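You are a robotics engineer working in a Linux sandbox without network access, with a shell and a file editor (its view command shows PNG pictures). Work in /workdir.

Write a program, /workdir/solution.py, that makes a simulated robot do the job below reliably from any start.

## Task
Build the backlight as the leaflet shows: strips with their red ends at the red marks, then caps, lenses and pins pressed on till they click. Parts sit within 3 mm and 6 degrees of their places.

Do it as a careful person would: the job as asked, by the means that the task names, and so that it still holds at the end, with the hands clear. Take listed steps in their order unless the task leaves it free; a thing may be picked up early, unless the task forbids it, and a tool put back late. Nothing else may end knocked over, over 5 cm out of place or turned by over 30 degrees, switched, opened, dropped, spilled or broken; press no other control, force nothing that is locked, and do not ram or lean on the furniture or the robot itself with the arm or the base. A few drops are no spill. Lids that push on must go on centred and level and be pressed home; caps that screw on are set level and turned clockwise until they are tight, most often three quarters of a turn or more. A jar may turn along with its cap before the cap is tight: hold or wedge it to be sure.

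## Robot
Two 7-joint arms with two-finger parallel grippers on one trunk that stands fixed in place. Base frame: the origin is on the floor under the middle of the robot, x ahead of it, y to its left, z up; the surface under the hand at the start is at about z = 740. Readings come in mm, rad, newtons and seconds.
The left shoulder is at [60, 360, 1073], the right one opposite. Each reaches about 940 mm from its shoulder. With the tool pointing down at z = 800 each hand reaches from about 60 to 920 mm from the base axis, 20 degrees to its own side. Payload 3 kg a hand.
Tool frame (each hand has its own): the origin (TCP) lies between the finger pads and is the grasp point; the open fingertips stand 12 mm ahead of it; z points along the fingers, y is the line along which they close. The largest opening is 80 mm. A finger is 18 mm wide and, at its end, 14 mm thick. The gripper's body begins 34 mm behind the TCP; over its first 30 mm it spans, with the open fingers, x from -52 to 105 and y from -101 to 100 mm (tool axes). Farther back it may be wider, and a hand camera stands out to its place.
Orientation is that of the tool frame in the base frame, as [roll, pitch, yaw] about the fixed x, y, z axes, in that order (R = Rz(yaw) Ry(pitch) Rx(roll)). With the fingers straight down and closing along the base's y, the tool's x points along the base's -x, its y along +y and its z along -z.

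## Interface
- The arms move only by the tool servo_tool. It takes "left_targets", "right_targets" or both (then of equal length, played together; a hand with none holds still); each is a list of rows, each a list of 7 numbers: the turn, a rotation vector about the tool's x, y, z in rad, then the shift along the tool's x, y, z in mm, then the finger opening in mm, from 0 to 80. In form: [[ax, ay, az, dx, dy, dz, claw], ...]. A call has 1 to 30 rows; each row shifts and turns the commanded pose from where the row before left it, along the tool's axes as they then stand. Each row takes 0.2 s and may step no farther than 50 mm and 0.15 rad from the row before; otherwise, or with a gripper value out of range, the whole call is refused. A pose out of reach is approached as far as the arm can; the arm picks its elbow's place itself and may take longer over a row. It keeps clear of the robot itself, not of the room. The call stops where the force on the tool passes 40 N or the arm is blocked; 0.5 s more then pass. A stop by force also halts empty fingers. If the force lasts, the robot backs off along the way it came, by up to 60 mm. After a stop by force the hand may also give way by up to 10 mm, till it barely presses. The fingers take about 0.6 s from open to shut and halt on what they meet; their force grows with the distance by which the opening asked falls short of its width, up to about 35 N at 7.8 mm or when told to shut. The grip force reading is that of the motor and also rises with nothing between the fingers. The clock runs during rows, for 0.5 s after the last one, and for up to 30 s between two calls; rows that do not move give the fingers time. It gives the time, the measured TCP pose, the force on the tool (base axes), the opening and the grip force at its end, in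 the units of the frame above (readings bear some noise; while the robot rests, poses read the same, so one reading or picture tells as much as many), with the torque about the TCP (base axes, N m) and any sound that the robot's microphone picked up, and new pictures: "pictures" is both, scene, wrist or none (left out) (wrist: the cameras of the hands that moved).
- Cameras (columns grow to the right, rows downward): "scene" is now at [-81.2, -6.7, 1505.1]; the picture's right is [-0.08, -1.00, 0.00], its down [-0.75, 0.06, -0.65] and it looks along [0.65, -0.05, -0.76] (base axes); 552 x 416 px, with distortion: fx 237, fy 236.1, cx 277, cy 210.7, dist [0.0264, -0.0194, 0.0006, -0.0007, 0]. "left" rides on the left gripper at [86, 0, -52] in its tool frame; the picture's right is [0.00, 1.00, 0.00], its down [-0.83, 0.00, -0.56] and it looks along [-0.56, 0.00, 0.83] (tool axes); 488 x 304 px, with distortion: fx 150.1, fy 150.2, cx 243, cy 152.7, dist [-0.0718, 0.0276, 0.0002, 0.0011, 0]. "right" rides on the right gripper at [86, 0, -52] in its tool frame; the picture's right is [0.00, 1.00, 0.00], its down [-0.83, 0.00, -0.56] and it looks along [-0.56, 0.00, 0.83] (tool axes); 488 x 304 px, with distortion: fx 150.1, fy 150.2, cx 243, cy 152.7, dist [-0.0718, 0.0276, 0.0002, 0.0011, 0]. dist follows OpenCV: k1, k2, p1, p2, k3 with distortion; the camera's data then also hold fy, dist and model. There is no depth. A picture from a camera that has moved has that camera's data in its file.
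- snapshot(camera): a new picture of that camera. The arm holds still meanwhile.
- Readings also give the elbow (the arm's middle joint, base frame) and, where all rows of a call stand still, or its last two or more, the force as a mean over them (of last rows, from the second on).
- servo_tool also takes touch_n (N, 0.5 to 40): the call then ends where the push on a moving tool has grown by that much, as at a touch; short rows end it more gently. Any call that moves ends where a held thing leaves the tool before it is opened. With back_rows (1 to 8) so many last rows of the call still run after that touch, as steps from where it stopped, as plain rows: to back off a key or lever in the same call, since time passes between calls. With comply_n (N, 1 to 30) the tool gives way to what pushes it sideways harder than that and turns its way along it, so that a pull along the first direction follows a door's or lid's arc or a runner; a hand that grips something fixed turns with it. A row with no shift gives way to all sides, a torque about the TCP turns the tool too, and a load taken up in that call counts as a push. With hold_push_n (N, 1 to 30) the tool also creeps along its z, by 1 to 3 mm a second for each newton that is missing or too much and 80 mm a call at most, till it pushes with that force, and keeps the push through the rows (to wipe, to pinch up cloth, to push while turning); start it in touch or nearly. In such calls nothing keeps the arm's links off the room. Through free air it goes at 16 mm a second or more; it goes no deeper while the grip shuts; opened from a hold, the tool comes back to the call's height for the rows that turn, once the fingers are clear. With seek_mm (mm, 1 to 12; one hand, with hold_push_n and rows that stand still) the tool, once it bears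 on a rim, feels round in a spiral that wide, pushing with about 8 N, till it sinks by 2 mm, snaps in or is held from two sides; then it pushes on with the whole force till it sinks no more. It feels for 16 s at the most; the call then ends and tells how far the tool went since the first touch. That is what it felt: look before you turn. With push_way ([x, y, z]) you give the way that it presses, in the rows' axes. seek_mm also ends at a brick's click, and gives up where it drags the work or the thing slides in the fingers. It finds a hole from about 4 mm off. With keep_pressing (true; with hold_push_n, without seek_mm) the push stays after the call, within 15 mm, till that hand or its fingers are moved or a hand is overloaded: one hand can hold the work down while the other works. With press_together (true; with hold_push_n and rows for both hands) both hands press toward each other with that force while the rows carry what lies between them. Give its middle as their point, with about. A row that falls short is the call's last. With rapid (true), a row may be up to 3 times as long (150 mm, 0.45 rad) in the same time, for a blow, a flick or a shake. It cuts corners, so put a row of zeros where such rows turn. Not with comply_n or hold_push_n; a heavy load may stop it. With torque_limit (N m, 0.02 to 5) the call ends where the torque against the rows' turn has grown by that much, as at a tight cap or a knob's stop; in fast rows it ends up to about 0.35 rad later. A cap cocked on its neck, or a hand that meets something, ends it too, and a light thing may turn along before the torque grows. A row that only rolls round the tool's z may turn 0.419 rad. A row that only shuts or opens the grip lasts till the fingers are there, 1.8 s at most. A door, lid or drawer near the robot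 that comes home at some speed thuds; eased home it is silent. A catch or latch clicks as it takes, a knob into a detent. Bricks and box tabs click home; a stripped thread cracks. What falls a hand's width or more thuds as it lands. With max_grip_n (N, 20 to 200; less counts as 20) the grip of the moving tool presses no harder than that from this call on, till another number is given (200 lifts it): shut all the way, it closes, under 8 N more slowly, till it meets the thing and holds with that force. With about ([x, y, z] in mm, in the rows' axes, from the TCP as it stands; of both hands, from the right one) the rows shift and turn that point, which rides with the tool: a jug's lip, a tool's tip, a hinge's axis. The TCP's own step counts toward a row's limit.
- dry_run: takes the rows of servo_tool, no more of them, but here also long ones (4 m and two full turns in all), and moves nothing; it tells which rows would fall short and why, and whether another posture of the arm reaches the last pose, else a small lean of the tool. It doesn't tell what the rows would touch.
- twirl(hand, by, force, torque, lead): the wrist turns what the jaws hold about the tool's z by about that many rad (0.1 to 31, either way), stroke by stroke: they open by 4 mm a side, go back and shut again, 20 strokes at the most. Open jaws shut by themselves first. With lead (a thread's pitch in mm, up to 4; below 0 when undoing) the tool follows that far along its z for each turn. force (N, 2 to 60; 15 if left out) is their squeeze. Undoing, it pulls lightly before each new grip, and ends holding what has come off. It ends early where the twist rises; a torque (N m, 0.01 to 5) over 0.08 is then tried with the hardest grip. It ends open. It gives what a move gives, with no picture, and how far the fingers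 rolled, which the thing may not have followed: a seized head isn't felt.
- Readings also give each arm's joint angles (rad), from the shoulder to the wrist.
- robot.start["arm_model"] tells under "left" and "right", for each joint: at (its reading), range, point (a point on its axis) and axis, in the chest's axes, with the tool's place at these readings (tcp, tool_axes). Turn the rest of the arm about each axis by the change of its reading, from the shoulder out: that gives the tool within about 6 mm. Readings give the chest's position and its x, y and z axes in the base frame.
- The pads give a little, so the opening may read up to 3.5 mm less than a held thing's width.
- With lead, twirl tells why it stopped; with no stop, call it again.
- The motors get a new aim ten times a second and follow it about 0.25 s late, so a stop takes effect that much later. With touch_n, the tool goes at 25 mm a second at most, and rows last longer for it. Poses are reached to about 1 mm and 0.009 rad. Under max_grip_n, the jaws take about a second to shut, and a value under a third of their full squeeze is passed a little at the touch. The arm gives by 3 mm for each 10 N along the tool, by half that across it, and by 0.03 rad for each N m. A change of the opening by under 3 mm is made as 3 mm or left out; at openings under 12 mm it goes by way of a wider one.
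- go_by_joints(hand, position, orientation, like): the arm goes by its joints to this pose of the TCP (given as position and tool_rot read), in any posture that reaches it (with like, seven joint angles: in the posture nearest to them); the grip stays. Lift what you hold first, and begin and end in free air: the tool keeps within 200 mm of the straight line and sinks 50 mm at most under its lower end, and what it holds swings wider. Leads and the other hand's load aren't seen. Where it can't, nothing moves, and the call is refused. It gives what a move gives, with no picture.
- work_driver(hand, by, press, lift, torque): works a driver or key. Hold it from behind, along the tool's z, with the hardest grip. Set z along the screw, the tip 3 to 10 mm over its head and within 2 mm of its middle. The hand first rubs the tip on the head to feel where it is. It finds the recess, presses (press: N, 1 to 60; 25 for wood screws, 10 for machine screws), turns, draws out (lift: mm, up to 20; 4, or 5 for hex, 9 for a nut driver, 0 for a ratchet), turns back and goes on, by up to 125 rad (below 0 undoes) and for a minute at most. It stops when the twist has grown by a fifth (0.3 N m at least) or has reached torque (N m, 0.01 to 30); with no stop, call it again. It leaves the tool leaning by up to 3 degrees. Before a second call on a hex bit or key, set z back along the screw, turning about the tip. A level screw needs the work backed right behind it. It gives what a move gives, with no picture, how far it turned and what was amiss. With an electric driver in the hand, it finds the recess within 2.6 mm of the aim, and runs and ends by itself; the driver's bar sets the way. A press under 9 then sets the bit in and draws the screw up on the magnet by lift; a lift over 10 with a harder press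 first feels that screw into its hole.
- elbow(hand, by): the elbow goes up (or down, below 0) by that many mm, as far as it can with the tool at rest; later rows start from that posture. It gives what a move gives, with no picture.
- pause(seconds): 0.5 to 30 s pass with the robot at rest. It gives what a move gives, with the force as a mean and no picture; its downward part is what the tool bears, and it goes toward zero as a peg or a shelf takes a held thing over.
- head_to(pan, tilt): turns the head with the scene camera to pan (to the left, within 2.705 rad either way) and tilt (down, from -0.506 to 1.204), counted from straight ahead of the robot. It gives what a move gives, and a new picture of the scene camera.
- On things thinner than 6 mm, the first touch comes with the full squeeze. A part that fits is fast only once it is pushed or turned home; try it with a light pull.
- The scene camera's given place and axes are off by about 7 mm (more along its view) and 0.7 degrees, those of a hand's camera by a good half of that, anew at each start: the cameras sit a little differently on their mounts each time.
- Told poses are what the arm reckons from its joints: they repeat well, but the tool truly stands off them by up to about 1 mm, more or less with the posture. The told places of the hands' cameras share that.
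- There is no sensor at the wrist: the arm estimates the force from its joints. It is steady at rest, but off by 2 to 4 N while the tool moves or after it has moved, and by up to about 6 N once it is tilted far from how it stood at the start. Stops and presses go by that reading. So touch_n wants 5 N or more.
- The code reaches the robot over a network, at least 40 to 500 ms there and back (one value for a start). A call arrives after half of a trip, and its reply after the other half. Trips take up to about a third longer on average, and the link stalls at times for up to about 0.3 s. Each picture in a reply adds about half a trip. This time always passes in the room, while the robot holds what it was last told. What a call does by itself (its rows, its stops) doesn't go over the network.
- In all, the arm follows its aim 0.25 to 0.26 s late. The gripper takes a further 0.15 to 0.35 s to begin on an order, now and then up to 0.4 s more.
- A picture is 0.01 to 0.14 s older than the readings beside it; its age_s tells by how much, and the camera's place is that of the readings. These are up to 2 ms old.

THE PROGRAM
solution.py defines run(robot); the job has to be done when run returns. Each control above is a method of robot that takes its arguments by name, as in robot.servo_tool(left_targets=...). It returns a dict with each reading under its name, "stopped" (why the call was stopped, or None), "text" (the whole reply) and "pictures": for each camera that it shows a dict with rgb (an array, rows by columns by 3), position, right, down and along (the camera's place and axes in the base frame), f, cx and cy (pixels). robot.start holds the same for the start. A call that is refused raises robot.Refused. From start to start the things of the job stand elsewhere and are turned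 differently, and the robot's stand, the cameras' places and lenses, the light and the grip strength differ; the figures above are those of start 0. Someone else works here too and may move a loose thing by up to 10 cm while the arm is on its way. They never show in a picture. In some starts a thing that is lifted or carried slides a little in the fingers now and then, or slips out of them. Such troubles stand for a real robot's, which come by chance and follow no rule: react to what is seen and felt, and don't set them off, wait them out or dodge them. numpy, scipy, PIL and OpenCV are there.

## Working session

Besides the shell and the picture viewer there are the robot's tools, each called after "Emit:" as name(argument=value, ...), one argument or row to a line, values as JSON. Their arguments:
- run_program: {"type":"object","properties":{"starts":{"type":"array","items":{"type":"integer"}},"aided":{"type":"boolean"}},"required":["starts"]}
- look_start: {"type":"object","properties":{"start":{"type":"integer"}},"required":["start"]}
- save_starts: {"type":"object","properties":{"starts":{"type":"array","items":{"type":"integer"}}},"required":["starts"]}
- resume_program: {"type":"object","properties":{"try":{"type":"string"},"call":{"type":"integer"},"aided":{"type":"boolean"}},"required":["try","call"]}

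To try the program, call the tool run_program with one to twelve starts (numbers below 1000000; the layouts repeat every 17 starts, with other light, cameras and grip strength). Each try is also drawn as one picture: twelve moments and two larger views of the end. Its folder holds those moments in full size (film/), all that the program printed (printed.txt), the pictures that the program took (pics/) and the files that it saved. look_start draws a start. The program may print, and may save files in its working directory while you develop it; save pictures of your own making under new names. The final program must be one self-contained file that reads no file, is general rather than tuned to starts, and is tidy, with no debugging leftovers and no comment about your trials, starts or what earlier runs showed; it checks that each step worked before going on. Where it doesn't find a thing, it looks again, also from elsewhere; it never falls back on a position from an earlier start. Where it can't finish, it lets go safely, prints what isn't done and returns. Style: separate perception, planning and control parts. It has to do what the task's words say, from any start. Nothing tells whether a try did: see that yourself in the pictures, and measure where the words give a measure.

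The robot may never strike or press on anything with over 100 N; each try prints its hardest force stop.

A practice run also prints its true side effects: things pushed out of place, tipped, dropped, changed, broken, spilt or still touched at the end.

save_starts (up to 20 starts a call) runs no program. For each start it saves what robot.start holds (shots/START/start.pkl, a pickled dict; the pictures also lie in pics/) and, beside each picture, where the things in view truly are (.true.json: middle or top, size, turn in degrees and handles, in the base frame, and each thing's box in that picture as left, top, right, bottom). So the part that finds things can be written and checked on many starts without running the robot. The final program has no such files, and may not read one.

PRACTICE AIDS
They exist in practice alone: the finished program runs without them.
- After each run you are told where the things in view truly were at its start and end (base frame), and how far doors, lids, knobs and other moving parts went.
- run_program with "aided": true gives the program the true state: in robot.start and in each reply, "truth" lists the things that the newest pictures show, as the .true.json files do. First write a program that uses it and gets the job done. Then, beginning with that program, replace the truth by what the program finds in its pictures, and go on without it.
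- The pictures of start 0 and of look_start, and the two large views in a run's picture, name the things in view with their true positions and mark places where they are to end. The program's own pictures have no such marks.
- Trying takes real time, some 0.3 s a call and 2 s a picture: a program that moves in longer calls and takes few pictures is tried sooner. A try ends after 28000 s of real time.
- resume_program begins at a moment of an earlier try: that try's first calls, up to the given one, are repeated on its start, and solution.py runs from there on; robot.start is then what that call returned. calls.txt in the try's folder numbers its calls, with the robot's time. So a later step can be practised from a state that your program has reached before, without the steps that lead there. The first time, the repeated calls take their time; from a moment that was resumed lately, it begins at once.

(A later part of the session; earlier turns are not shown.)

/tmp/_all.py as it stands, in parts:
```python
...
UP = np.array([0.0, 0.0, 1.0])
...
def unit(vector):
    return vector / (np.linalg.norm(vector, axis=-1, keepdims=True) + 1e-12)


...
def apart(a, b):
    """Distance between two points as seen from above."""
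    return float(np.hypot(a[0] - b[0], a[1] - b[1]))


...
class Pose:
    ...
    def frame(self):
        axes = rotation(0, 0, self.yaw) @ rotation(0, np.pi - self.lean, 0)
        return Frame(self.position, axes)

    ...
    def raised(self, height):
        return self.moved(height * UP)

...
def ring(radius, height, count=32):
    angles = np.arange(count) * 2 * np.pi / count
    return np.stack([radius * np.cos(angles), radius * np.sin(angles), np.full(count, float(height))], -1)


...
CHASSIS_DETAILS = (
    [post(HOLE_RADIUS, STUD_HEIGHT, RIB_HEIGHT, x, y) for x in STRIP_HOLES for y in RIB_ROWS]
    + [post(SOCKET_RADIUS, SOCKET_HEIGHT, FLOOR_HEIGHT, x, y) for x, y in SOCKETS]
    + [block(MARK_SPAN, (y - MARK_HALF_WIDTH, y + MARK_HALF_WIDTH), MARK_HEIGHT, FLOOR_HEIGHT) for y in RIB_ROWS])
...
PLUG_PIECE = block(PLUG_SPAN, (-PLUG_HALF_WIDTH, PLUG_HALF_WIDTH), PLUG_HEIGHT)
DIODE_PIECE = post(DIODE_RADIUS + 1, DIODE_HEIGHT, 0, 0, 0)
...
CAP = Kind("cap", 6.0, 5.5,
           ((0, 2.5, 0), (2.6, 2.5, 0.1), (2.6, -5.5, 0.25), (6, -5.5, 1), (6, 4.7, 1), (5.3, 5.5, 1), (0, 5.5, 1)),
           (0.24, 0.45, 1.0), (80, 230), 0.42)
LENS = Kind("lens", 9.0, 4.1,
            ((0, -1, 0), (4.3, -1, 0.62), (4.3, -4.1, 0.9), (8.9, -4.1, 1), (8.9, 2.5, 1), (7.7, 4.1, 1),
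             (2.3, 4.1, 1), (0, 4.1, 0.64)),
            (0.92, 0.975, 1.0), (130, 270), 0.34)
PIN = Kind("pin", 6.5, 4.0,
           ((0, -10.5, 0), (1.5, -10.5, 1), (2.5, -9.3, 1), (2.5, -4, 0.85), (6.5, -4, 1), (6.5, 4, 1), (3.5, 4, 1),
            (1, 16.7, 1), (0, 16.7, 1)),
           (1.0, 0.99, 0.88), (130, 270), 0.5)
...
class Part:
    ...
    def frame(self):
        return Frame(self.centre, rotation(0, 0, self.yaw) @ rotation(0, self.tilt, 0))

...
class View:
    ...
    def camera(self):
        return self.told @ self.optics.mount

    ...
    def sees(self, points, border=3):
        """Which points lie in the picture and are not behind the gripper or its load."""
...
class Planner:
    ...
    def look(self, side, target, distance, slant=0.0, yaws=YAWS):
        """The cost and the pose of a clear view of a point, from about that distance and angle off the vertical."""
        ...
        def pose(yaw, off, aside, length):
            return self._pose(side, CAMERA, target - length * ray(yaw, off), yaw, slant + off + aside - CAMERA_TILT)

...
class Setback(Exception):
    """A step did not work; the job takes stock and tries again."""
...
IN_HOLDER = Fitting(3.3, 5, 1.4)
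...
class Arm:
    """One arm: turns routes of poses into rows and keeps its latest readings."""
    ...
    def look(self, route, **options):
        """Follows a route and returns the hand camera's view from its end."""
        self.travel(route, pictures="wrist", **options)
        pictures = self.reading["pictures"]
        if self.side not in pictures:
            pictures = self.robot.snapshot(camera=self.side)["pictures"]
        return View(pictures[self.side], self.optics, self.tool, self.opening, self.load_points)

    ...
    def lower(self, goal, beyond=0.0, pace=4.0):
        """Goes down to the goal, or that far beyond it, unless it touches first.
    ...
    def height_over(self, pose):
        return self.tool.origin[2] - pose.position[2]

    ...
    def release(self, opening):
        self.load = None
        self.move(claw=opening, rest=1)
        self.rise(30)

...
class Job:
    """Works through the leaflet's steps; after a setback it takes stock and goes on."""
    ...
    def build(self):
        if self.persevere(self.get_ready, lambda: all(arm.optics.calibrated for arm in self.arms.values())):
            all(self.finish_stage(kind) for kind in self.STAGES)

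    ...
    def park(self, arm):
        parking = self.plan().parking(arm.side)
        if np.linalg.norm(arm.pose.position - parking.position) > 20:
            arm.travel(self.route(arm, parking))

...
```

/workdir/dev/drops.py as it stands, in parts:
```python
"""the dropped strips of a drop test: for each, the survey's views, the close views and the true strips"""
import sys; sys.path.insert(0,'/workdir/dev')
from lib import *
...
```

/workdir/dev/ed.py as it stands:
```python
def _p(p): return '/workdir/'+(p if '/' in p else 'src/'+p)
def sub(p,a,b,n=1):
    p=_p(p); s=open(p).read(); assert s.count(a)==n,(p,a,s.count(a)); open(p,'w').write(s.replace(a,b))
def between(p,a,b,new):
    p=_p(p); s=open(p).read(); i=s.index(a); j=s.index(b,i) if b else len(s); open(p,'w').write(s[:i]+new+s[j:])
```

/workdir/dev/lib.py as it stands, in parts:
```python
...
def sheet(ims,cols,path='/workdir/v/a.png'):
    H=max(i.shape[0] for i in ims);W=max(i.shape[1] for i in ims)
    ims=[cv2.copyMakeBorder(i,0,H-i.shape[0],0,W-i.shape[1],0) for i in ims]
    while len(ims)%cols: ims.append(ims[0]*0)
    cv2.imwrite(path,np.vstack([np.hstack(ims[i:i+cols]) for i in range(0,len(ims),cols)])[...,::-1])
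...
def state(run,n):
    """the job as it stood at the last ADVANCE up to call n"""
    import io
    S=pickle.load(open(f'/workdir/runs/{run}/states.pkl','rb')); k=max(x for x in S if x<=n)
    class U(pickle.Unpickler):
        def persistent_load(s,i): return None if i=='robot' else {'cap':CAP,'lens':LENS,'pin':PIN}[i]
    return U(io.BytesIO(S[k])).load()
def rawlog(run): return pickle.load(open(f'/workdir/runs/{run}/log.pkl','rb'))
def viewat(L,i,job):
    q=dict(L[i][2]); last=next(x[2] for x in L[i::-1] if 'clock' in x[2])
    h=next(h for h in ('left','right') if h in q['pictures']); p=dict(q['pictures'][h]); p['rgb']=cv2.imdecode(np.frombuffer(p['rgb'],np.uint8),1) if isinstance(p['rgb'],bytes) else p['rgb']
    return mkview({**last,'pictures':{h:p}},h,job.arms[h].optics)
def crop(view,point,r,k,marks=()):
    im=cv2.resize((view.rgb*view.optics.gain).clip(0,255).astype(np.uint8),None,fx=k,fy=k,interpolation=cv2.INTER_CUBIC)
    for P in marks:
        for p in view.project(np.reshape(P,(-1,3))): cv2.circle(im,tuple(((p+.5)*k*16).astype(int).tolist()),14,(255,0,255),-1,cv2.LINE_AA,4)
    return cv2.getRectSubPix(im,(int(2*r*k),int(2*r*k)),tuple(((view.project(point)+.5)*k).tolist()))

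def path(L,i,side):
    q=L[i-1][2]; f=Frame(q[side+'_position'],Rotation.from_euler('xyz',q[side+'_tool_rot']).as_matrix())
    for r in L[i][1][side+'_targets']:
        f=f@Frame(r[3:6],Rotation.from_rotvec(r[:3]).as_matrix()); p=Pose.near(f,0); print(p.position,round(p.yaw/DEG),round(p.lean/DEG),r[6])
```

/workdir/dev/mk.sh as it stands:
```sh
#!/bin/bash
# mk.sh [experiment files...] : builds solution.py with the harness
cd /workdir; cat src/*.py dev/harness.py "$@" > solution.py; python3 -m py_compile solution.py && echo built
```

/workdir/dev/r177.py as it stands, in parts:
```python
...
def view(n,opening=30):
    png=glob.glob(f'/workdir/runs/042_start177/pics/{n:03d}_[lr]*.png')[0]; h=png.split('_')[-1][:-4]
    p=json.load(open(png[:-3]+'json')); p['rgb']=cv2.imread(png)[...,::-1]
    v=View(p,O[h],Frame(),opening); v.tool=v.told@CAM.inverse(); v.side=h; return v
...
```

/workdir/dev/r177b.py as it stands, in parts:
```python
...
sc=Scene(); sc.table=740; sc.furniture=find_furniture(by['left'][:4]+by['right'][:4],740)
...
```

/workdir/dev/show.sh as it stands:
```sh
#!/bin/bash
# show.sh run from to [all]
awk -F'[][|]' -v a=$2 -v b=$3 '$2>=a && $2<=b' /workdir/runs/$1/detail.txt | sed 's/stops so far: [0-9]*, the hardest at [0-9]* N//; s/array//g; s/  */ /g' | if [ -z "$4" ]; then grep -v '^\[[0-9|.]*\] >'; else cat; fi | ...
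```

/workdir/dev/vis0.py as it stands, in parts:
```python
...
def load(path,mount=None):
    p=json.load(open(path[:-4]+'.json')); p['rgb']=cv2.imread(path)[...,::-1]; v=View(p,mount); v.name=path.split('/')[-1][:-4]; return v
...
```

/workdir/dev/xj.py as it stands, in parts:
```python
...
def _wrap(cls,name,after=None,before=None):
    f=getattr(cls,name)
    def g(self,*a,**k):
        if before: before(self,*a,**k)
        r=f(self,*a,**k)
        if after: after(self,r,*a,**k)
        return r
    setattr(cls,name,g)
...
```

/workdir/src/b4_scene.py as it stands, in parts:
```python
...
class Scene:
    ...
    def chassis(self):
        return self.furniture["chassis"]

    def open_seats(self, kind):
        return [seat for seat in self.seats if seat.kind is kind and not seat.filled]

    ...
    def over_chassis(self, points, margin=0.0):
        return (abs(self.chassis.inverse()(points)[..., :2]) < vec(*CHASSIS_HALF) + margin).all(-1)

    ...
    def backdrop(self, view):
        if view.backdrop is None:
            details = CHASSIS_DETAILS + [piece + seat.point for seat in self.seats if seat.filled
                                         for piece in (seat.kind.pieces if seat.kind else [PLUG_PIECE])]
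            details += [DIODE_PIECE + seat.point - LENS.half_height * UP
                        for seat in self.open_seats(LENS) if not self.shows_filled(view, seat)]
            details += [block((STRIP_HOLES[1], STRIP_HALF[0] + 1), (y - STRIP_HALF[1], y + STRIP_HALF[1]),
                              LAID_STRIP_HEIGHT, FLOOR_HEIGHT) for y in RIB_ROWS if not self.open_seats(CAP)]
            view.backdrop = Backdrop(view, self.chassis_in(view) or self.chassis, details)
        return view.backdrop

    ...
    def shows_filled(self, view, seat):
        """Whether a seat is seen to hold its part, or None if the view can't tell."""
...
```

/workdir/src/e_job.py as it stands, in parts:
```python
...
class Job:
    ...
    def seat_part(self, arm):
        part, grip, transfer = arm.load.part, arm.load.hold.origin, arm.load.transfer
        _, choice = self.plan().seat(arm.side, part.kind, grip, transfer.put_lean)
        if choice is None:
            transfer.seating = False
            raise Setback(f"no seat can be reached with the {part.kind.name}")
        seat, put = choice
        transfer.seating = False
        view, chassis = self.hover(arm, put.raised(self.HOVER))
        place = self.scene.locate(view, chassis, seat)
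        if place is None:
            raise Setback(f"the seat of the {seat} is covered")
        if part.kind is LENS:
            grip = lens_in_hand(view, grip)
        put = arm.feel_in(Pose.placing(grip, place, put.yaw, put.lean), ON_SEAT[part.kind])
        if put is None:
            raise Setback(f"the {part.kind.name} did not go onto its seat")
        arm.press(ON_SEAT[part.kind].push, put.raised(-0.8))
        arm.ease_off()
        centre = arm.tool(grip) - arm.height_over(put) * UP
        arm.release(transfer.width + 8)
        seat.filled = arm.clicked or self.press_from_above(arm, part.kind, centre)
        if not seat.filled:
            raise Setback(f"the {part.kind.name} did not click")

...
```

```bash
cd /workdir && python3 - <<'EOF'
import sys
sys.path.insert(0,'/workdir/dev')
from ed import *
sub('b4_scene.py','''        if view.backdrop is None:
            details = CHASSIS_DETAILS + [piece + seat.point for seat in self.seats if seat.filled
                                         for piece in (seat.kind.pieces if seat.kind else [PLUG_PIECE])]
            details += [DIODE_PIECE + seat.point - LENS.half_height * UP
                        for seat in self.open_seats(LENS) if not self.shows_filled(view, seat)]
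''','''        """Leaves out what belongs in the chassis, but not a stud, diode or socket on which a loose part may stand."""
        if view.backdrop is None:
            covered = [seat.point for kind in (CAP, LENS, PIN) for seat in self.open_seats(kind)
                       if self.shows_filled(view, seat)]
            diodes = [DIODE_PIECE + seat.point - LENS.half_height * UP for seat in self.open_seats(LENS)]
            details = [piece for piece in CHASSIS_DETAILS + diodes
                       if all(apart(piece.mean(0), point) > 3 for point in covered)]
            details += [piece + seat.point for seat in self.seats if seat.filled
                        for piece in (seat.kind.pieces if seat.kind else [PLUG_PIECE])]
''')
sub('e_job.py','''            raise Setback(f"the {part.kind.name} did not go onto its seat")
''','''            raise Setback(f"the {part.kind.name} did not go onto its seat")
        if arm.height_over(put) > 1.7 * part.kind.half_height:
            seat.filled = True
            raise Setback(f"a {part.kind.name} stood on the seat already and has clicked home")
''')
EOF
cd dev && python3 r177b.py && cat > s18.py <<'EOF'
"""how often an open cap or pin seat shows as filled in logged views"""
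from lib import *
import os,re
from multiprocessing import Pool
def one(d):
    run=os.path.basename(d); out=[]
    if not os.path.exists(d+'/states.pkl'): return out
    L=rawlog(run); S=sorted(pickle.load(open(d+'/states.pkl','rb')))
    if not S or S[0]>80: return out
    for a,b in zip(S,S[1:]):
        job=state(run,a); nxt=state(run,b); sc=job.scene
        seats=[s for s,t in zip(sc.seats,nxt.scene.seats) if s.kind in (CAP,PIN) and not t.filled]
        for i in range(a+1,min(b,len(L))):
            if not any(h in L[i][2]['pictures'] for h in ('left','right')): continue
            v=viewat(L,i,job)
            if not sc.over_chassis(v.camera.origin,150): continue
            for s in seats:
                r=sc.shows_filled(v,s)
                if r is not None: out.append((run,i,s.kind.name,bool(r),unit(v.camera.origin-sc.chassis(s.point))[2],len(sc.open_seats(CAP)),len(sc.open_seats(None)),sc.chassis(s.point)))
    return out
with Pool(4) as p: R=sum(p.map(one,sorted(glob.glob('/workdir/runs/038_start*'))),[])
pickle.dump(R,open('/tmp/s18.pkl','wb'))
for k in ('cap','pin'):
    for lo,hi in ((0,.3),(.3,.5),(.5,.72),(.72,1.01)):
        X=[r for r in R if r[2]==k and lo<=r[4]<hi and r[6]==0]; print(k,lo,hi,len(X),sum(r[3] for r in X))
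print([(r[0][-3:],r[1],r[2],round(r[4],2)) for r in R if r[3] and r[4]>.6 and r[6]==0][:40])
EOF
time python3 s18.py
```

```text
left [ 532.51 -157.47  739.99]
right [ 532.01 -157.26  739.97]
['cap at (135, 0)', 'cap at (135, 60)']
  guess cap [ 397.36 -144.02  766.  ] [ 381.  -80. 1026.] -> [ 397.66 -143.89  765.99] tilt 0 q 0.94 gain 656808
[ 532.88 -158.49  740.  ] 174.1390054516598
cap [ 397.62 -143.76  766.5 ] 0.0 0.93750143
cap [ 649.65 -583.    745.5 ] 0.0 0.9366068
160 [('cap at (135, 0)', np.False_), ('cap at (135, 60)', None)]
181 [('cap at (135, 0)', np.True_), ('cap at (135, 60)', np.False_)]
196 [('cap at (135, 0)', np.True_), ('cap at (135, 60)', np.False_)]
204 [('cap at (135, 0)', np.True_), ('cap at (135, 60)', np.False_)]
cap 0 0.3 1 0
cap 0.3 0.5 16 0
cap 0.5 0.72 51 0
cap 0.72 1.01 46 0
pin 0 0.3 11 3
pin 0.3 0.5 9 0
pin 0.5 0.72 78 0
pin 0.72 1.01 244 0
[]
real	0m3.833s
user	0m6.385s
sys	0m0.558s
```

```bash
cd /workdir && cat > dev/xseat.py <<'EOF'

CAP_CLOCK=1500
def scenario(rec,job):
    feel=Arm.feel_in; count={CAP:0,PIN:0}
    class Quiet(Exception): pass
    plan={(CAP,1):(22,True),(CAP,3):(9,False),(PIN,1):(12,True),(PIN,3):(8,True)}
    def dropping(s,put,fitting):
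        kind=s.load.part and s.load.part.kind
        if kind not in count or fitting is IN_HOLDER: return feel(s,put,fitting)
        count[kind]+=1
        if (kind,count[kind]) not in plan: return feel(s,put,fitting)
        height,loud=plan[kind,count[kind]]; centre=put.frame(s.load.hold.origin)
        s.lower(put.raised(height)); s.release(s.load.transfer.width+10); s.look([s.pose.raised(20)])
        T=[t for t in rec.truth or [] if t['name'].split()[-1]==kind.name]
        t=min(T,key=lambda t:apart(t['centre'],centre)) if T else None
        print('DROP',kind.name,height,t and ((t['centre']-centre).round(1),t['tilt']))
        raise Setback('dropped') if loud else Quiet()
    Arm.feel_in=dropping
    seat=Job.seat_part
    def seating(s,arm):
        try: seat(s,arm)
        except Quiet: pass
    Job.seat_part=seating
    _wrap(Job,'press_home',lambda s,r,p: r and print('pressed home',p.kind.name))
    Job.STAGES=(None,CAP,PIN)
    Job.wind_up=lambda s: print('END open',len(s.scene.open_seats(CAP)),len(s.scene.open_seats(PIN)))
    job.build()
    for a in job.arms.values(): a.load or job.park(a)
EOF
dev/mk.sh dev/xj.py dev/xseat.py
```

```text
built
```

Emit:
run_program(
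  starts=[332,333,334,335],
  aided=true,
)

```text
start 332: the program ran to its end; ended at 1501 s after 557 calls; force stops 0; side effects: none; picture: runs/043_start332/film.png
truly, at the start (base frame, mm): backlight chassis middle [608.0, -80.0, 750.0], turned 2.0 degrees; diode strip middle [552.0, -246.0, 762.0], turned 3.0 degrees; diode strip middle [555.0, -296.0, 762.0], turned 3.0 degrees; diode strip middle [557.0, -346.0, 762.0], turned 3.0 degrees; retaining cap middle [794.0, -422.0, 757.0], turned -69.0 degrees; retaining cap middle [729.0, -563.0, 745.0], turned 30.0 degrees; retaining cap middle [748.0, -409.0, 757.0], turned -118.0 degrees; retaining cap middle [540.0, -561.0, 745.0], turned -18.0 degrees; retaining cap middle [514.0, -433.0, 745.0], turned -12.0 degrees; retaining cap middle [537.0, -476.0, 745.0], turned 26.0 degrees; diode lens middle [764.0, 347.0, 744.0], turned -152.0 degrees; diode lens middle [747.0, 220.0, 756.0], turned -90.0 degrees; diode lens middle [737.0, 110.0, 744.0], turned -56.0 degrees; diode lens middle [701.0, 262.0, 756.0], turned -90.0 degrees; diode lens middle [701.0, 220.0, 756.0], turned -90.0 degrees; diode lens middle [723.0, 163.0, 756.0], turned -121.0 degrees
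truly, at the end (base frame, mm): backlight chassis middle [613.0, -84.0, 750.0], turned 2.0 degrees; diode strip middle [611.0, -24.0, 755.0], turned 2.0 degrees; diode strip middle [613.0, -84.0, 755.0], turned 2.0 degrees; diode strip middle [615.0, -144.0, 755.0], turned 2.0 degrees; retaining cap middle [493.0, -28.0, 759.0], turned 87.0 degrees; retaining cap middle [497.0, -148.0, 759.0], turned -53.0 degrees; retaining cap middle [495.0, -88.0, 759.0], turned 28.0 degrees; diode lens middle [764.0, 347.0, 744.0], turned -152.0 degrees; diode lens middle [748.0, 220.0, 756.0], turned -90.0 degrees; diode lens middle [737.0, 110.0, 744.0], turned -56.0 degrees; diode lens middle [701.0, 262.0, 756.0], turned -90.0 degrees; diode lens middle [702.0, 220.0, 756.0], turned -90.0 degrees; diode lens middle [724.0, 163.0, 756.0], turned -121.0 degrees; diode lens middle [796.0, 181.0, 744.0], turned -94.0 degrees; diode lens middle [656.0, 220.0, 756.0], turned -90.0 degrees; diode lens middle [572.0, 77.0, 744.0], turned -107.0 degrees
[81|253] DROP cap 22 (array([-16.4,  42. ,  -6.9]), 46)
[81|253] dropped.
[119|345] DROP cap 9 (array([-0.7, -0.4,  1. ]), 0)
[217|464] the cap did not go onto its seat.
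[334|699] pressed home cap
[346|729] DROP pin 12 (array([-1.1,  0.8,  9.2]), 7)
[346|729] dropped.
[396|856] a pin can't be taken.
[421|958] a pin can't be taken.
[437|1026] a pin can't be taken.
[453|1088] a pin can't be taken.
[470|1157] a pin can't be taken.
[484|1220] a pin can't be taken.
[502|1292] a pin can't be taken.
[523|1364] a pin can't be taken.
[540|1430] a pin can't be taken.
[557|1500] END open 0 1
[557|1500] wall 4083 calls 557

start 333: the program ran to its end; ended at 1016 s after 429 calls; force stops 1, the hardest at 40 N; side effects: none; picture: runs/043_start333/film.png
truly, at the start (base frame, mm): backlight chassis middle [654.0, 39.0, 750.0], turned -27.0 degrees; diode strip middle [694.0, -176.0, 762.0], turned -1.0 degrees; diode strip middle [693.0, -226.0, 762.0], turned -1.0 degrees; diode strip middle [691.0, -276.0, 762.0], turned -1.0 degrees; retaining cap middle [694.0, -368.0, 745.0], turned 104.0 degrees; retaining cap middle [799.0, -353.0, 757.0], turned -83.0 degrees; retaining cap middle [708.0, -432.0, 745.0], turned -139.0 degrees; diode lens middle [639.0, 487.0, 744.0], turned 137.0 degrees; diode lens middle [759.0, 346.0, 756.0], turned 160.0 degrees; diode lens middle [775.0, 272.0, 756.0], turned -89.0 degrees; diode lens middle [747.0, 473.0, 744.0], turned 90.0 degrees; diode lens middle [728.0, 313.0, 756.0], turned -89.0 degrees; diode lens middle [729.0, 271.0, 756.0], turned -89.0 degrees; diode lens middle [664.0, 400.0, 744.0], turned -175.0 degrees; diode lens middle [633.0, 343.0, 756.0], turned 168.0 degrees; diode lens middle [683.0, 271.0, 756.0], turned -89.0 degrees
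truly, at the end (base frame, mm): backlight chassis middle [655.0, 39.0, 750.0], turned -27.0 degrees; diode strip middle [682.0, 93.0, 755.0], turned -27.0 degrees; diode strip middle [656.0, 39.0, 755.0], turned -27.0 degrees; diode strip middle [629.0, -14.0, 755.0], turned -27.0 degrees; retaining cap middle [776.0, -22.0, 759.0], turned -99.0 degrees; retaining cap middle [749.0, -75.0, 759.0], turned 73.0 degrees; retaining cap middle [523.0, 39.0, 759.0], turned -40.0 degrees; retaining cap middle [577.0, 146.0, 759.0], turned 151.0 degrees; retaining cap middle [550.0, 93.0, 759.0], turned 149.0 degrees; retaining cap middle [803.0, 32.0, 759.0], turned 146.0 degrees; diode lens middle [753.0, 345.0, 756.0], turned 160.0 degrees; diode lens middle [769.0, 270.0, 756.0], turned -90.0 degrees; diode lens middle [722.0, 312.0, 756.0], turned -90.0 degrees; diode lens middle [723.0, 270.0, 756.0], turned -89.0 degrees; diode lens middle [677.0, 269.0, 756.0], turned -90.0 degrees; support pin middle [633.0, 84.0, 759.0], turned -135.0 degrees
[78|237] DROP cap 22 (array([1.2, 0.6, 4.4]), 24)
[78|237] dropped.
[120|333] DROP cap 9 (array([1.6, 3.4, 3.7]), 40)
[158|397] a cap stood on the seat already and has clicked home.
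[216|496] pressed home cap
[240|556] DROP pin 12 (array([13.6,  5.2, -5.8]), 90)
[240|556] dropped.
[361|859] DROP pin 8 None
[361|859] dropped.
[429|1016] END open 0 0
[429|1016] wall 2624 calls 429

start 334: the program ran to its end; ended at 1527 s after 590 calls; force stops 0; side effects: none; picture: runs/043_start334/film.png
truly, at the start (base frame, mm): backlight chassis middle [636.0, -151.0, 750.0], turned 173.0 degrees; diode strip middle [662.0, -314.0, 762.0], turned 3.0 degrees; diode strip middle [665.0, -364.0, 762.0], turned 3.0 degrees; diode strip middle [667.0, -414.0, 762.0], turned 3.0 degrees; retaining cap middle [549.0, -490.0, 745.0], turned 25.0 degrees; retaining cap middle [542.0, -597.0, 745.0], turned -127.0 degrees; diode lens middle [815.0, 257.0, 756.0], turned -100.0 degrees; diode lens middle [805.0, 218.0, 756.0], turned -79.0 degrees; diode lens middle [714.0, 93.0, 744.0], turned -90.0 degrees; diode lens middle [752.0, 251.0, 756.0], turned -79.0 degrees; diode lens middle [757.0, 160.0, 756.0], turned -133.0 degrees; diode lens middle [762.0, 11.0, 744.0], turned -23.0 degrees; diode lens middle [707.0, 242.0, 756.0], turned -79.0 degrees; diode lens middle [714.0, 201.0, 756.0], turned -79.0 degrees; diode lens middle [707.0, 33.0, 744.0], turned 176.0 degrees; support pin middle [553.0, 64.0, 746.0], turned -111.0 degrees
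truly, at the end (base frame, mm): backlight chassis middle [652.0, -151.0, 750.0], turned 173.0 degrees; diode strip middle [659.0, -92.0, 755.0], turned 173.0 degrees; diode strip middle [653.0, -152.0, 755.0], turned 173.0 degrees; diode strip middle [645.0, -211.0, 755.0], turned 173.0 degrees; retaining cap middle [525.0, -76.0, 759.0], turned -13.0 degrees; retaining cap middle [762.0, -225.0, 759.0], turned -43.0 degrees; retaining cap middle [511.0, -195.0, 759.0], turned -10.0 degrees; retaining cap middle [777.0, -106.0, 759.0], turned -74.0 degrees; retaining cap middle [770.0, -165.0, 759.0], turned 36.0 degrees; diode lens middle [815.0, 257.0, 756.0], turned -100.0 degrees; diode lens middle [805.0, 218.0, 756.0], turned -79.0 degrees; diode lens middle [714.0, 93.0, 744.0], turned -90.0 degrees; diode lens middle [754.0, 252.0, 756.0], turned -66.0 degrees; diode lens middle [757.0, 160.0, 756.0], turned -133.0 degrees; diode lens middle [762.0, 11.0, 744.0], turned -23.0 degrees; diode lens middle [775.0, 218.0, 756.0], turned -106.0 degrees
[79|270] DROP cap 22 (array([ 8.6, 22. , -8.6]), 85)
[79|270] dropped.
[121|366] DROP cap 9 (array([ 0.7, -0.4,  1. ]), 0)
[214|480] the cap did not go onto its seat.
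[299|659] pressed home cap
[404|935] DROP pin 12 None
[404|935] dropped.
[476|1106] the pin did not click.
[491|1160] a pin can't be taken.
[515|1251] the chassis came along with a pin.
[560|1412] a pin can't be taken.
[590|1526] END open 0 2
[590|1526] clock cap
[590|1526] wall 4256 calls 590

start 335: the program ran to its end; ended at 1493 s after 546 calls; force stops 0; side effects: none; picture: runs/043_start335/film.png
truly, at the start (base frame, mm): backlight chassis middle [583.0, 1.0, 750.0], turned -18.0 degrees; diode strip middle [675.0, -199.0, 762.0], turned 8.0 degrees; diode strip middle [682.0, -249.0, 762.0], turned 8.0 degrees; diode strip middle [689.0, -298.0, 762.0], turned 8.0 degrees; retaining cap middle [491.0, -371.0, 745.0], turned -7.0 degrees; retaining cap middle [695.0, -460.0, 745.0], turned -45.0 degrees; retaining cap middle [489.0, -275.0, 745.0], turned -44.0 degrees; retaining cap middle [569.0, -468.0, 745.0], turned 154.0 degrees; diode lens middle [760.0, 326.0, 756.0], turned -8.0 degrees; diode lens middle [804.0, 261.0, 744.0], turned -90.0 degrees; diode lens middle [594.0, 388.0, 744.0], turned -62.0 degrees; diode lens middle [741.0, 263.0, 756.0], turned 142.0 degrees; diode lens middle [701.0, 228.0, 756.0], turned -90.0 degrees; diode lens middle [635.0, 349.0, 744.0], turned -103.0 degrees; diode lens middle [655.0, 270.0, 756.0], turned -90.0 degrees; diode lens middle [595.0, 179.0, 744.0], turned 95.0 degrees
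truly, at the end (base frame, mm): backlight chassis middle [592.0, -2.0, 750.0], turned -18.0 degrees; diode strip middle [610.0, 54.0, 755.0], turned -18.0 degrees; diode strip middle [592.0, -2.0, 755.0], turned -18.0 degrees; diode strip middle [574.0, -60.0, 755.0], turned -18.0 degrees; retaining cap middle [480.0, 33.0, 759.0], turned -60.0 degrees; retaining cap middle [462.0, -24.0, 759.0], turned -43.0 degrees; retaining cap middle [703.0, -101.0, 759.0], turned -17.0 degrees; retaining cap middle [498.0, 91.0, 759.0], turned 75.0 degrees; retaining cap middle [721.0, -44.0, 759.0], turned 43.0 degrees; retaining cap middle [739.0, 14.0, 760.0], turned 177.0 degrees; diode lens middle [757.0, 327.0, 756.0], turned -7.0 degrees; diode lens middle [804.0, 261.0, 744.0], turned -90.0 degrees; diode lens middle [739.0, 264.0, 756.0], turned 142.0 degrees; diode lens middle [699.0, 228.0, 756.0], turned -90.0 degrees; diode lens middle [653.0, 270.0, 756.0], turned -90.0 degrees; diode lens middle [595.0, 179.0, 744.0], turned 95.0 degrees
[77|234] DROP cap 22 (array([-9.8,  1.8, -0.3]), 90)
[77|234] dropped.
[114|321] DROP cap 9 (array([ 0.7, -1.5,  0.5]), 0)
[154|372] a cap stood on the seat already and has clicked home.
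[299|693] DROP pin 12 (array([20.9,  7.8, -6.3]), 90)
[299|693] dropped.
[470|1266] DROP pin 8 (array([-8.4, -6.3, -2.9]), 67)
[470|1266] dropped.
[546|1492] END open 0 0
[546|1492] wall 3891 calls 546
```

```bash
cd /workdir && W=190 dev/show.sh 043_start332 340 440 all | cut -c1-200 | head -70
```

```text
[340|718.3] lower left (611,196,766.3 y0 l0) over 0.2 xy [ 0.3 -0.1] yaw -0.03 F [ 0.8 0.6 -0.2] 
[341|719.8] grip 11.7 [0.3 0. 9.7] seating
[342|723.5] chassis (([612.9, -83.4, 740.8]), 2.27)
[343|725.1] lower left (654,-112,777.5 y-75 l0) over 0.5 xy [-0.4 0.3] yaw -0.09 F [-1.5 0.7 1.4] 
[346|729.3] !! DROP pin 12 (([-1.1, 0.8, 9.2]), 7)
[346|729.3] !! Trying again: dropped.
[357|757.2] filled? lens at (-80, -60) False
[357|757.2] filled? lens at (0, -60) False
[357|757.2] filled? lens at (80, -60) False
[357|757.2] filled? lens at (-80, 0) False
[357|757.2] filled? lens at (0, 0) False
[357|757.2] filled? lens at (80, 0) False
[357|757.2] filled? lens at (-80, 60) False
[357|757.2] filled? lens at (0, 60) False
[357|757.2] filled? lens at (80, 60) False
[357|757.2] filled? pin at (-40, 30) False
[357|757.2] filled? lens at (-80, -60) False
[357|757.2] filled? lens at (0, -60) False
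[357|757.2] filled? lens at (80, -60) None
[357|757.2] filled? lens at (-80, 0) False
[357|757.2] filled? lens at (0, 0) False
[357|757.2] filled? lens at (80, 0) None
[357|757.2] filled? lens at (-80, 60) False
[357|757.2] filled? lens at (0, 60) False
[357|757.2] filled? lens at (80, 60) None
[357|757.2] filled? pin at (-40, 30) False
[357|757.2] filled? lens at (-80, -60) False
[357|757.2] filled? lens at (0, -60) False
[357|757.2] filled? lens at (80, -60) False
[357|757.2] filled? lens at (-80, 0) False
[357|757.2] filled? lens at (0, 0) False
[357|757.2] filled? lens at (80, 0) False
[357|757.2] filled? lens at (-80, 60) None
[357|757.2] filled? lens at (0, 60) False
[357|757.2] filled? lens at (80, 60) False
[357|757.2] filled? pin at (-40, 30) False
[357|757.2] filled? lens at (-80, -60) False
[357|757.2] filled? lens at (0, -60) False
[357|757.2] filled? lens at (80, -60) False
[357|757.2] filled? lens at (-80, 0) False
[357|757.2] filled? lens at (0, 0) False
[357|757.2] filled? lens at (80, 0) False
[357|757.2] filled? lens at (-80, 60) False
[357|757.2] filled? lens at (0, 60) False
[357|757.2] filled? lens at (80, 60) False
[357|757.2] filled? pin at (-40, 30) False
[357|757.2] filled? lens at (-80, -60) False
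[357|757.2] filled? lens at (0, -60) None
[357|757.2] filled? lens at (80, -60) None
[357|757.2] filled? lens at (-80, 0) False
[357|757.2] filled? lens at (0, 0) False
[357|757.2] filled? lens at (80, 0) None
[357|757.2] filled? lens at (-80, 60) False
[357|757.2] filled? lens at (0, 60) None
[357|757.2] filled? lens at (80, 60) False
[357|757.2] filled? pin at (-40, 30) False
[357|757.2] filled? pin at (40, -30) None
[357|757.2] filled? lens at (-80, -60) False
[357|757.2] filled? lens at (0, -60) False
[357|757.2] filled? lens at (80, -60) False
[357|757.2] filled? lens at (-80, 0) False
[357|757.2] filled? lens at (0, 0) False
[357|757.2] filled? lens at (80, 0) False
[357|757.2] filled? lens at (-80, 60) False
[357|757.2] filled? lens at (0, 60) False
[357|757.2] filled? lens at (80, 60) False
[357|757.2] filled? pin at (-40, 30) False
[357|757.2] SURVEY 740.3 {'cha': (612, -83, 2), 'lea': (840, 44, -4), 'hol': (679, 221, 0), 'boa': (733, -429, 0), 'rac': (556, -296, 3)} strips 0 {'cap': 0, 'lens': 9, 'pin': 2} pin[ 653. -
[357|757.2] ADVANCE pin
[362|785.4] examine 2 pin[658.3 333.6 746.9] t90 y26 q0.95 q [0.95, 0.96] T lens d[ 42.7 -71.6 9.1] t0 y-90.0
```

```bash
cd /workdir && W=190 dev/show.sh 043_start334 400 600 all | cut -c1-200 | head -90
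```

```text
[400|928.9] chassis (([ 637.4, -149.2, 741.1]), 172.95)
[401|930.6] lower left (601,-114,777.9 y-90 l0) over -0.2 xy [-0.1 -0.1] yaw -0.1 F [0.5 1.9 0.7] CLICK
[404|934.9] !! DROP pin 12 None
[404|934.9] !! Trying again: dropped.
[413|956.9] > elbow R0 [740.4, -368.1, 943.3] F[0.6, -0.6, -0.8] op30.3/0.1 {'hand': 'right', 'by': 300} right hand out of reach, approached as far as the arm can: row 1
[416|964.5] filled? lens at (-80, -60) False
[416|964.5] filled? lens at (0, -60) False
[416|964.5] filled? lens at (80, -60) False
[416|964.5] filled? lens at (-80, 0) False
[416|964.5] filled? lens at (0, 0) False
[416|964.5] filled? lens at (80, 0) False
[416|964.5] filled? lens at (-80, 60) False
[416|964.5] filled? lens at (0, 60) False
[416|964.5] filled? lens at (80, 60) None
[416|964.5] filled? pin at (-40, 30) False
[416|964.5] filled? lens at (-80, -60) False
[416|964.5] filled? lens at (0, -60) False
[416|964.5] filled? lens at (80, -60) False
[416|964.5] filled? lens at (80, 0) False
[416|964.5] filled? lens at (0, 60) False
[416|964.5] filled? lens at (80, 60) False
[416|964.5] filled? pin at (-40, 30) False
[416|964.5] filled? lens at (-80, -60) False
[416|964.5] filled? lens at (0, -60) False
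[416|964.5] filled? lens at (80, -60) False
[416|964.5] filled? lens at (-80, 0) False
[416|964.5] filled? lens at (0, 0) False
[416|964.5] filled? lens at (80, 0) False
[416|964.5] filled? lens at (-80, 60) False
[416|964.5] filled? lens at (0, 60) False
[416|964.5] filled? lens at (80, 60) False
[416|964.5] filled? pin at (-40, 30) False
[416|964.5] filled? lens at (-80, -60) False
[416|964.5] filled? lens at (0, -60) False
[416|964.5] filled? lens at (80, -60) False
[416|964.5] filled? lens at (-80, 0) False
[416|964.5] filled? lens at (0, 0) False
[416|964.5] filled? lens at (80, 0) False
[416|964.5] filled? lens at (-80, 60) False
[416|964.5] filled? lens at (0, 60) False
[416|964.5] filled? lens at (80, 60) False
[416|964.5] filled? pin at (-40, 30) False
[416|964.5] filled? lens at (-80, -60) None
[416|964.5] filled? lens at (0, -60) None
[416|964.5] filled? lens at (80, -60) False
[416|964.5] filled? lens at (-80, 0) None
[416|964.5] filled? lens at (0, 0) None
[416|964.5] filled? lens at (80, 0) False
[416|964.5] filled? lens at (-80, 60) False
[416|964.5] filled? lens at (0, 60) False
[416|964.5] filled? lens at (80, 60) False
[416|964.5] filled? pin at (-40, 30) None
[416|964.5] filled? lens at (-80, -60) False
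[416|964.5] filled? lens at (0, -60) False
[416|964.5] filled? lens at (80, -60) False
[416|964.5] filled? lens at (-80, 0) None
[416|964.5] filled? lens at (0, 0) False
[416|964.5] filled? lens at (80, 0) False
[416|964.5] filled? lens at (-80, 60) None
[416|964.5] filled? lens at (0, 60) False
[416|964.5] filled? lens at (80, 60) False
[416|964.5] filled? pin at (-40, 30) None
[416|964.5] SURVEY 740.3 {'cha': (637, -150, 173), 'lea': (876, -140, -2), 'hol': (737, 205, 11), 'boa': (668, -505, 0), 'rac': (664, -364, 3)} strips 0 {'cap': 0, 'lens': 9, 'pin': 2} pin[ 
[416|964.5] ADVANCE pin
[417|982.6] filled? lens at (-80, -60) None
[417|982.6] filled? lens at (0, -60) None
[417|982.6] filled? lens at (80, -60) False
[417|982.6] filled? lens at (-80, 0) None
[417|982.6] filled? lens at (0, 0) None
[417|982.6] filled? lens at (80, 0) None
[417|982.6] filled? lens at (-80, 60) None
[417|982.6] filled? lens at (0, 60) None
[417|982.6] filled? lens at (80, 60) None
[417|982.6] filled? pin at (-40, 30) None
[417|982.6] filled? pin at (40, -30) None
[418|985.9] examine 2 pin[474.9 66.7 746.6] t90 y-64 q0.97 q [0.97, 0.97] T cap d[ 36.1 -139.7 12.4] t0 y-14.0
[418|985.9] INSPECT right pin[474.9 66.7 746.6] t90 y-64 q0.97 T cap d[ 36.1 -139.7 12.4] t0 y-14.0
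[419|993.0] examine 3 pin[474.9 66.7 746.3] t90 y-63 q0.91 q [0.96, 0.97, 0.79] T pin d[ 2.1 -2.7 -0.3] t90 y25.0
[420|996.4] lower right (475,67,754.3 y116 l0) over 0.3 xy [-0.5 -0.3] yaw 0.1 F [ 0.3 -0.3 2. ] 
[421|998.1] grip 11.5 [-0.1 0. 8.3] put lean 0
[424|1010.7] lower right (480,120,755.1 y120 l0) over -0.4 xy [0.3 0.1] yaw -0.1 F [-0.1 0.6 1.4] 
[426|1013.7] SET DOWN
[426|1013.7] ADVANCE pin
[429|1028.7] examine 2 pin[480.3 119.4 747. ] t90 y-60 q0.97 q [0.97, 0.97] T pin d[ 1.7 -2.4 -1. ] t90 y30.0
[429|1028.7] INSPECT left pin[480.3 119.4 747. ] t90 y-60 q0.97 T pin d[ 1.7 -2.4 -1. ] t90 y30.0
[430|1031.6] > elbow L0 [444.0, 113.1, 801.5] F[0.7, 1.6, 1.3] op29.6/0.0 {'hand': 'left', 'by': 300} left hand out of reach, approached as far as the arm can: row 1
[431|1036.3] examine 3 pin[480.4 119.2 747.1] t90 y-60 q0.96 q [0.97, 0.96, 0.95] T pin d[ 1.6 -2.2 -1.1] t90 y30.0
[432|1039.7] lower left (485,112,755.9 y-60 l-50) over 0.3 xy [ 0.1 -0.4] yaw -0.17 F [2.3 2.4 0.9] CLICK
[433|1041.2] grip 11.5 [-1.5 0. 12.5] put lean 40
[436|1050.2] lower left (665,226,767.8 y-90 l40) over -0.5 xy [-0.6 -0.3] yaw -0.12 F [-0.9 -0.7 2.3] 
```

```bash
cd /workdir && sed -i "s/    _wrap(Scene,'shows_filled'.*/    pass/" dev/xj.py; for r in 332:346:440 334:436:600; do IFS=: read s a b <<<"$r"; echo == $s; awk -v a=$a -v b=$b '{n=substr($1,2)+0} n>=a && n<=b' runs/043_start$s/detail.txt | grep -v "filled?\|chassis (" | sed -E "s/SURVEY.*'pin': ([0-9])\}/SURVEY pins \1/" | cut -c1-190 | grep -v "T lens\|T cap" | head -48; done
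```

```text
== 332
[346|729.3] !! DROP pin 12 (array([-1.1,  0.8,  9.2]), 7)
[346|729.3] !! Trying again: dropped.
[357|757.2] SURVEY pins 2 pin[ 653.  -111.3  758.9] t125 y80 q0.84
[357|757.2] ADVANCE pin
[364|794.3]   lower left (665,337,756.5 y26 l-45) over 0.4 xy [ 0.6 -0.1] yaw 0.28 F [-1.1  2.2 -2.5]  
[365|795.8]   grip 11.4 [-1.4  0.  12.6] put lean 41
[369|807.2]   lower left (610,205,767.8 y-90 l41) over 4.5 xy [ 0.5 -0.1] yaw -0.18 F [1.3 1.2 0.3] touch 
[370|808.1]   PRESS 5 5/1@4.5 xy [ 0.8 -0.1] op 11.4
[374|813.3]   lower left (610,203,767.8 y-90 l41) over -0.6 xy [-0.   0.8] yaw -0.25 F [ 0.7  1.7 -0.8]  
[376|816.3] SET DOWN
[376|816.3] ADVANCE pin
[377|818.3]       > elbow L0 [610.0, 203.6, 796.8] F[2.0, 0.4, 0.0] op25.5/0.1 {'hand': 'left', 'by': 300} left hand out of reach, approached as far as the arm can: row 1
[380|827.2]   lower left (611,195,766.3 y-90 l0) over 0.5 xy [-0.1 -0.6] yaw -0.1 F [ 0.6  1.5 -0.1]  
[381|828.5]   grip 11.4 [ 0.6  0.  10. ] seating
[384|834.9]   lower left (572,-56,765.7 y-90 l0) over 4.6 xy [ 0.4 -0.2] yaw -0.1 F [0.1 1.5 0.8] touch 
[390|840.3]   PRESS 21 6/3@4.6 9/5@4.6 10/2@4.2 14/3@3.5 16/4@2.7 13/2@0.3! xy [ 0.4 -0.3] op 11.4
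[393|844.3] SEATED 10
[393|844.3] ADVANCE pin
[396|855.6]   examine 2 pin[ 657.7 -113.8  746.7] t90 y74 q0.74 q [0.63, 0.85] T pin d[-3.7  2.8 18.3] t7 y-168.0
[396|855.6] INSPECT right pin[ 657.7 -113.8  746.7] t90 y74 q0.74 T pin d[-3.7  2.8 18.3] t7 y-168.0
[396|855.6] !! Trying again: a pin can't be taken.
[408|893.8] SURVEY pins 3 pin[ 654.2 -113.4  757.8] t90 y100 q0.79 pin[ 458.  -247.8  764.8] t90 y-97 q0.57 pin[ 471.  -325.   764.8] t90 y92 q0.54
[408|893.8] ADVANCE pin
[409|914.1] ADVANCE pin
[411|923.3] ADVANCE pin
[412|926.5] ADVANCE pin
[413|929.0] ADVANCE pin
[414|932.9] ADVANCE pin
[415|935.7] ADVANCE pin
[416|938.5] ADVANCE pin
[417|942.0] ADVANCE pin
[418|945.2] ADVANCE pin
[421|957.5]   examine 2 pin[ 658.2 -113.8  745.4] t90 y74 q0.75 q [0.63, 0.88] T pin d[-4.2  2.8 19.6] t7 y-168.0
[421|957.5] INSPECT right pin[ 658.2 -113.8  745.4] t90 y74 q0.75 T pin d[-4.2  2.8 19.6] t7 y-168.0
[421|957.5] !! Trying again: a pin can't be taken.
[430|986.9]       > elbow R0 [380.2, -519.8, 961.4] F[-0.7, 1.6, -1.1] op29.9/0.0 {'hand': 'right', 'by': 300} right hand out of reach, approached as far as the arm can: row 1
[434|997.4] SURVEY pins 2 pin[ 658.6 -117.6  750.3] t90 y83 q0.81 pin[ 642.5 -240.4  764.8] t90 y-78 q0.55
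[434|997.4] ADVANCE pin
[435|1019.2] INSPECT right gone T pin d[ 11.5 129.4   0.2] t7 y-168.0
[435|1019.2] ADVANCE pin
[437|1026.1] !! Trying again: a pin can't be taken.
== 334
[436|1050.2]   lower left (665,226,767.8 y-90 l40) over -0.5 xy [-0.6 -0.3] yaw -0.12 F [-0.9 -0.7  2.3]  
[438|1053.0] SET DOWN
[438|1053.0] ADVANCE pin
[439|1056.3] INSPECT left pin[664.6 216.6 756.3] t0 y0 q0.96 T pin d[-0.6  0.4  3.7] t0 y76.0
[440|1061.5]   examine 2 pin[664.5 216.3 757. ] t0 y0 q0.92 q [0.96, 0.87] T pin d[-0.5  0.7  3. ] t0 y76.0
[441|1064.2]   lower left (665,217,768.8 y-90 l20) over 0.5 xy [-0.3 -0.3] yaw 0.15 F [-1.1  1.4  0.9]  
[442|1065.7]   grip 11.5 [ 3.4  0.  11.8] seating
[445|1072.9]   lower left (673,-183,767.6 y-75 l20) over 6.1 xy [ 0.2 -0.5] yaw -0.05 F [-1.3  0.8  0.1] touch 
[448|1075.6]   PRESS 14 3/3@6.1 5/1@6.0 7/2@5.5 xy [ 0.1 -0.2] op 11.5
[454|1080.9]   PRESS 21 10/3@5.2 12/2@5.0 14/4@4.9 16/5@3.8 18/3@3.7 21/5@3.4 xy [-0.1 -0.4] op 11.5
[457|1085.1]   FROM ABOVE
[460|1090.2]   lower left (674,-188,773.4 y-75 l21) over 3.8 xy [ 0.6 -0.1] yaw 0.0 F [-2.1  1.1  2. ] touch 
[474|1102.8]   PRESS 45 4/3@3.7 7/4@3.7 10/3@3.7 12/2@3.6 15/3@3.5 18/3@3.4 20/2@3.2 23/4@3.2 26/3@3.1 28/5@3.0 31/4@3.0 32/4@2.9 35/3@2.8 37/4@2.9 xy [ 0.7 -2. ] op 8.9
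[476|1106.2] !! Trying again: the pin did not click.
[489|1138.7] SURVEY pins 2 pin[ 606.3 -117.2  750.3] t90 y80 q0.76 pin[ 673.8 -185.5  758.9] t120 y-61 q0.90
[489|1138.7] ADVANCE pin
[491|1160.0] !! Trying again: a pin can't be taken.
[496|1179.5]       > elbow L0 [740.0, 374.1, 944.2] F[-0.3, 1.3, 0.4] op29.6/0.0 {'hand': 'left', 'by': 300} left hand out of reach, approached as far as the arm can: row 1
[504|1200.2] SURVEY pins 3 pin[ 673.7 -187.2  757.8] t90 y46 q0.83 pin[ 606.2 -118.   757.8] t90 y109 q0.81 pin[ 575.3 -314.5  764.8] t90 y-77 q0.64
[504|1200.2] ADVANCE pin
[509|1241.5]   lower right (675,-186,766.0 y106 l-10) over 0.2 xy [0.4 0.5] yaw 0.12 F [1.1 0.2 0.6]  
[510|1243.0]   grip 11.5 [-1.1  0.  12.2] put lean -10
[513|1248.4]   lower right (675,-186,766.0 y106 l-10) over 4.3 xy [ 1.3 -0.5] yaw 0.14 F [ 1.  -0.2 -0.1] touch 
[515|1251.4] !! Trying again: the chassis came along with a pin.
[529|1286.1] SURVEY pins 2 pin[ 606.7 -116.5  757.8] t90 y107 q0.79 pin[ 693.9 -189.8  750.3] t90 y-14 q0.77
[529|1286.1] ADVANCE pin
[531|1308.8]   examine 2 pin[ 693.2 -190.1  750.2] t90 y-9 q0.81 q [0.81, 0.81] T pin d[ 3.8 -0.9 -0.2] t90 y-101.0
[531|1308.8] INSPECT right pin[ 693.2 -190.1  750.2] t90 y-9 q0.81 T pin d[ 3.8 -0.9 -0.2] t90 y-101.0
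[532|1316.0]       > elbow R0 [699.5, -226.1, 806.2] F[-0.2, -0.6, 0.5] op29.6/0.1 {'hand': 'right', 'by': 300} right hand out of reach, approached as far as the arm can: row 1
[536|1329.0]   lower right (693,-190,768.7 y173 l0) over 0.2 xy [-0.2  0.3] yaw 0.01 F [1.5 0.6 0.8] touch 
[538|1333.8]   DRAG (693,-190,768.7 y173 l0) [40. -5.  0.] 0.0
[538|1333.8] ADVANCE pin
[544|1359.4]   lower right (694,-190,768.9 y173 l0) over -0.1 xy [0.2 0.9] yaw -0.07 F [0.5 0.  0.6] touch 
[546|1364.0]   DRAG (694,-190,768.9 y173 l0) [40. -5.  0.] 0.0
[546|1364.0] ADVANCE pin
[547|1367.1] ADVANCE pin
[548|1369.6]       > elbow R0 [654.1, 63.0, 788.5] F[0.0, 0.4, 0.3] op0.0/31.8 {'hand': 'right', 'by': 300} right hand out of reach, approached as far as the arm can: row 1
[549|1371.7] ADVANCE pin
[550|1374.8] ADVANCE pin
[552|1384.8] ADVANCE pin
[553|1388.2] ADVANCE pin
[554|1391.0] ADVANCE pin
[555|1394.0] ADVANCE pin
[556|1396.8] ADVANCE pin
[557|1399.6] ADVANCE pin
[560|1411.6] !! Trying again: a pin can't be taken.
[569|1440.2]       > elbow R0 [380.6, -520.4, 961.1] F[-0.1, 0.0, 0.5] op0.0/31.3 {'hand': 'right', 'by': 300} right hand out of reach, approached as far as the arm can: row 1
[573|1451.4] SURVEY pins 2 pin[ 612.  -119.1  757.8] t90 y77 q0.82 pin[ 697.1 -191.4  750.3] t90 y-6 q0.84
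```

```bash
cd /workdir/dev && cat > p1.py <<'EOF'
from lib import *
CASES=[('043_start332',346,440,(40,-30)),('043_start334',476,508,(-40,30)),('043_start334',404,508,(40,-30)),('043_start333',361,429,None)]
ims=[]; DATA=[]
for run,a,b,xy in CASES[:3]:
    L=rawlog(run); k=0
    for i in range(a,b+1):
        if not any(h in L[i][2]['pictures'] for h in ('left','right')): continue
        job=state(run,i); sc=job.scene; v=viewat(L,i,job); p=sc.chassis((*xy,18))
        if not v.sees(p+ring(12,0,6)).all() or unit(v.camera.origin-p)[2]<.72: continue
        T=[t for t in L[i][2].get('truth') or [] if 'pin' in t['name'] and apart(t['centre'],p)<25]
        d=np.linalg.norm(v.camera.origin-p); r=24*150/d
        im=cv2.resize(crop(v,p,r,6),(180,180)); cv2.putText(im,f'{run[-3:]} {i} t{T[0]["tilt"] if T else "?"}',(2,12),0,.45,(255,0,0),1)
        if k<7: ims.append(im)
        k+=1
    while len(ims)%7: ims.append(ims[0]*0)
sheet(ims,7)
EOF
python3 p1.py
```

```text
(no output)
```

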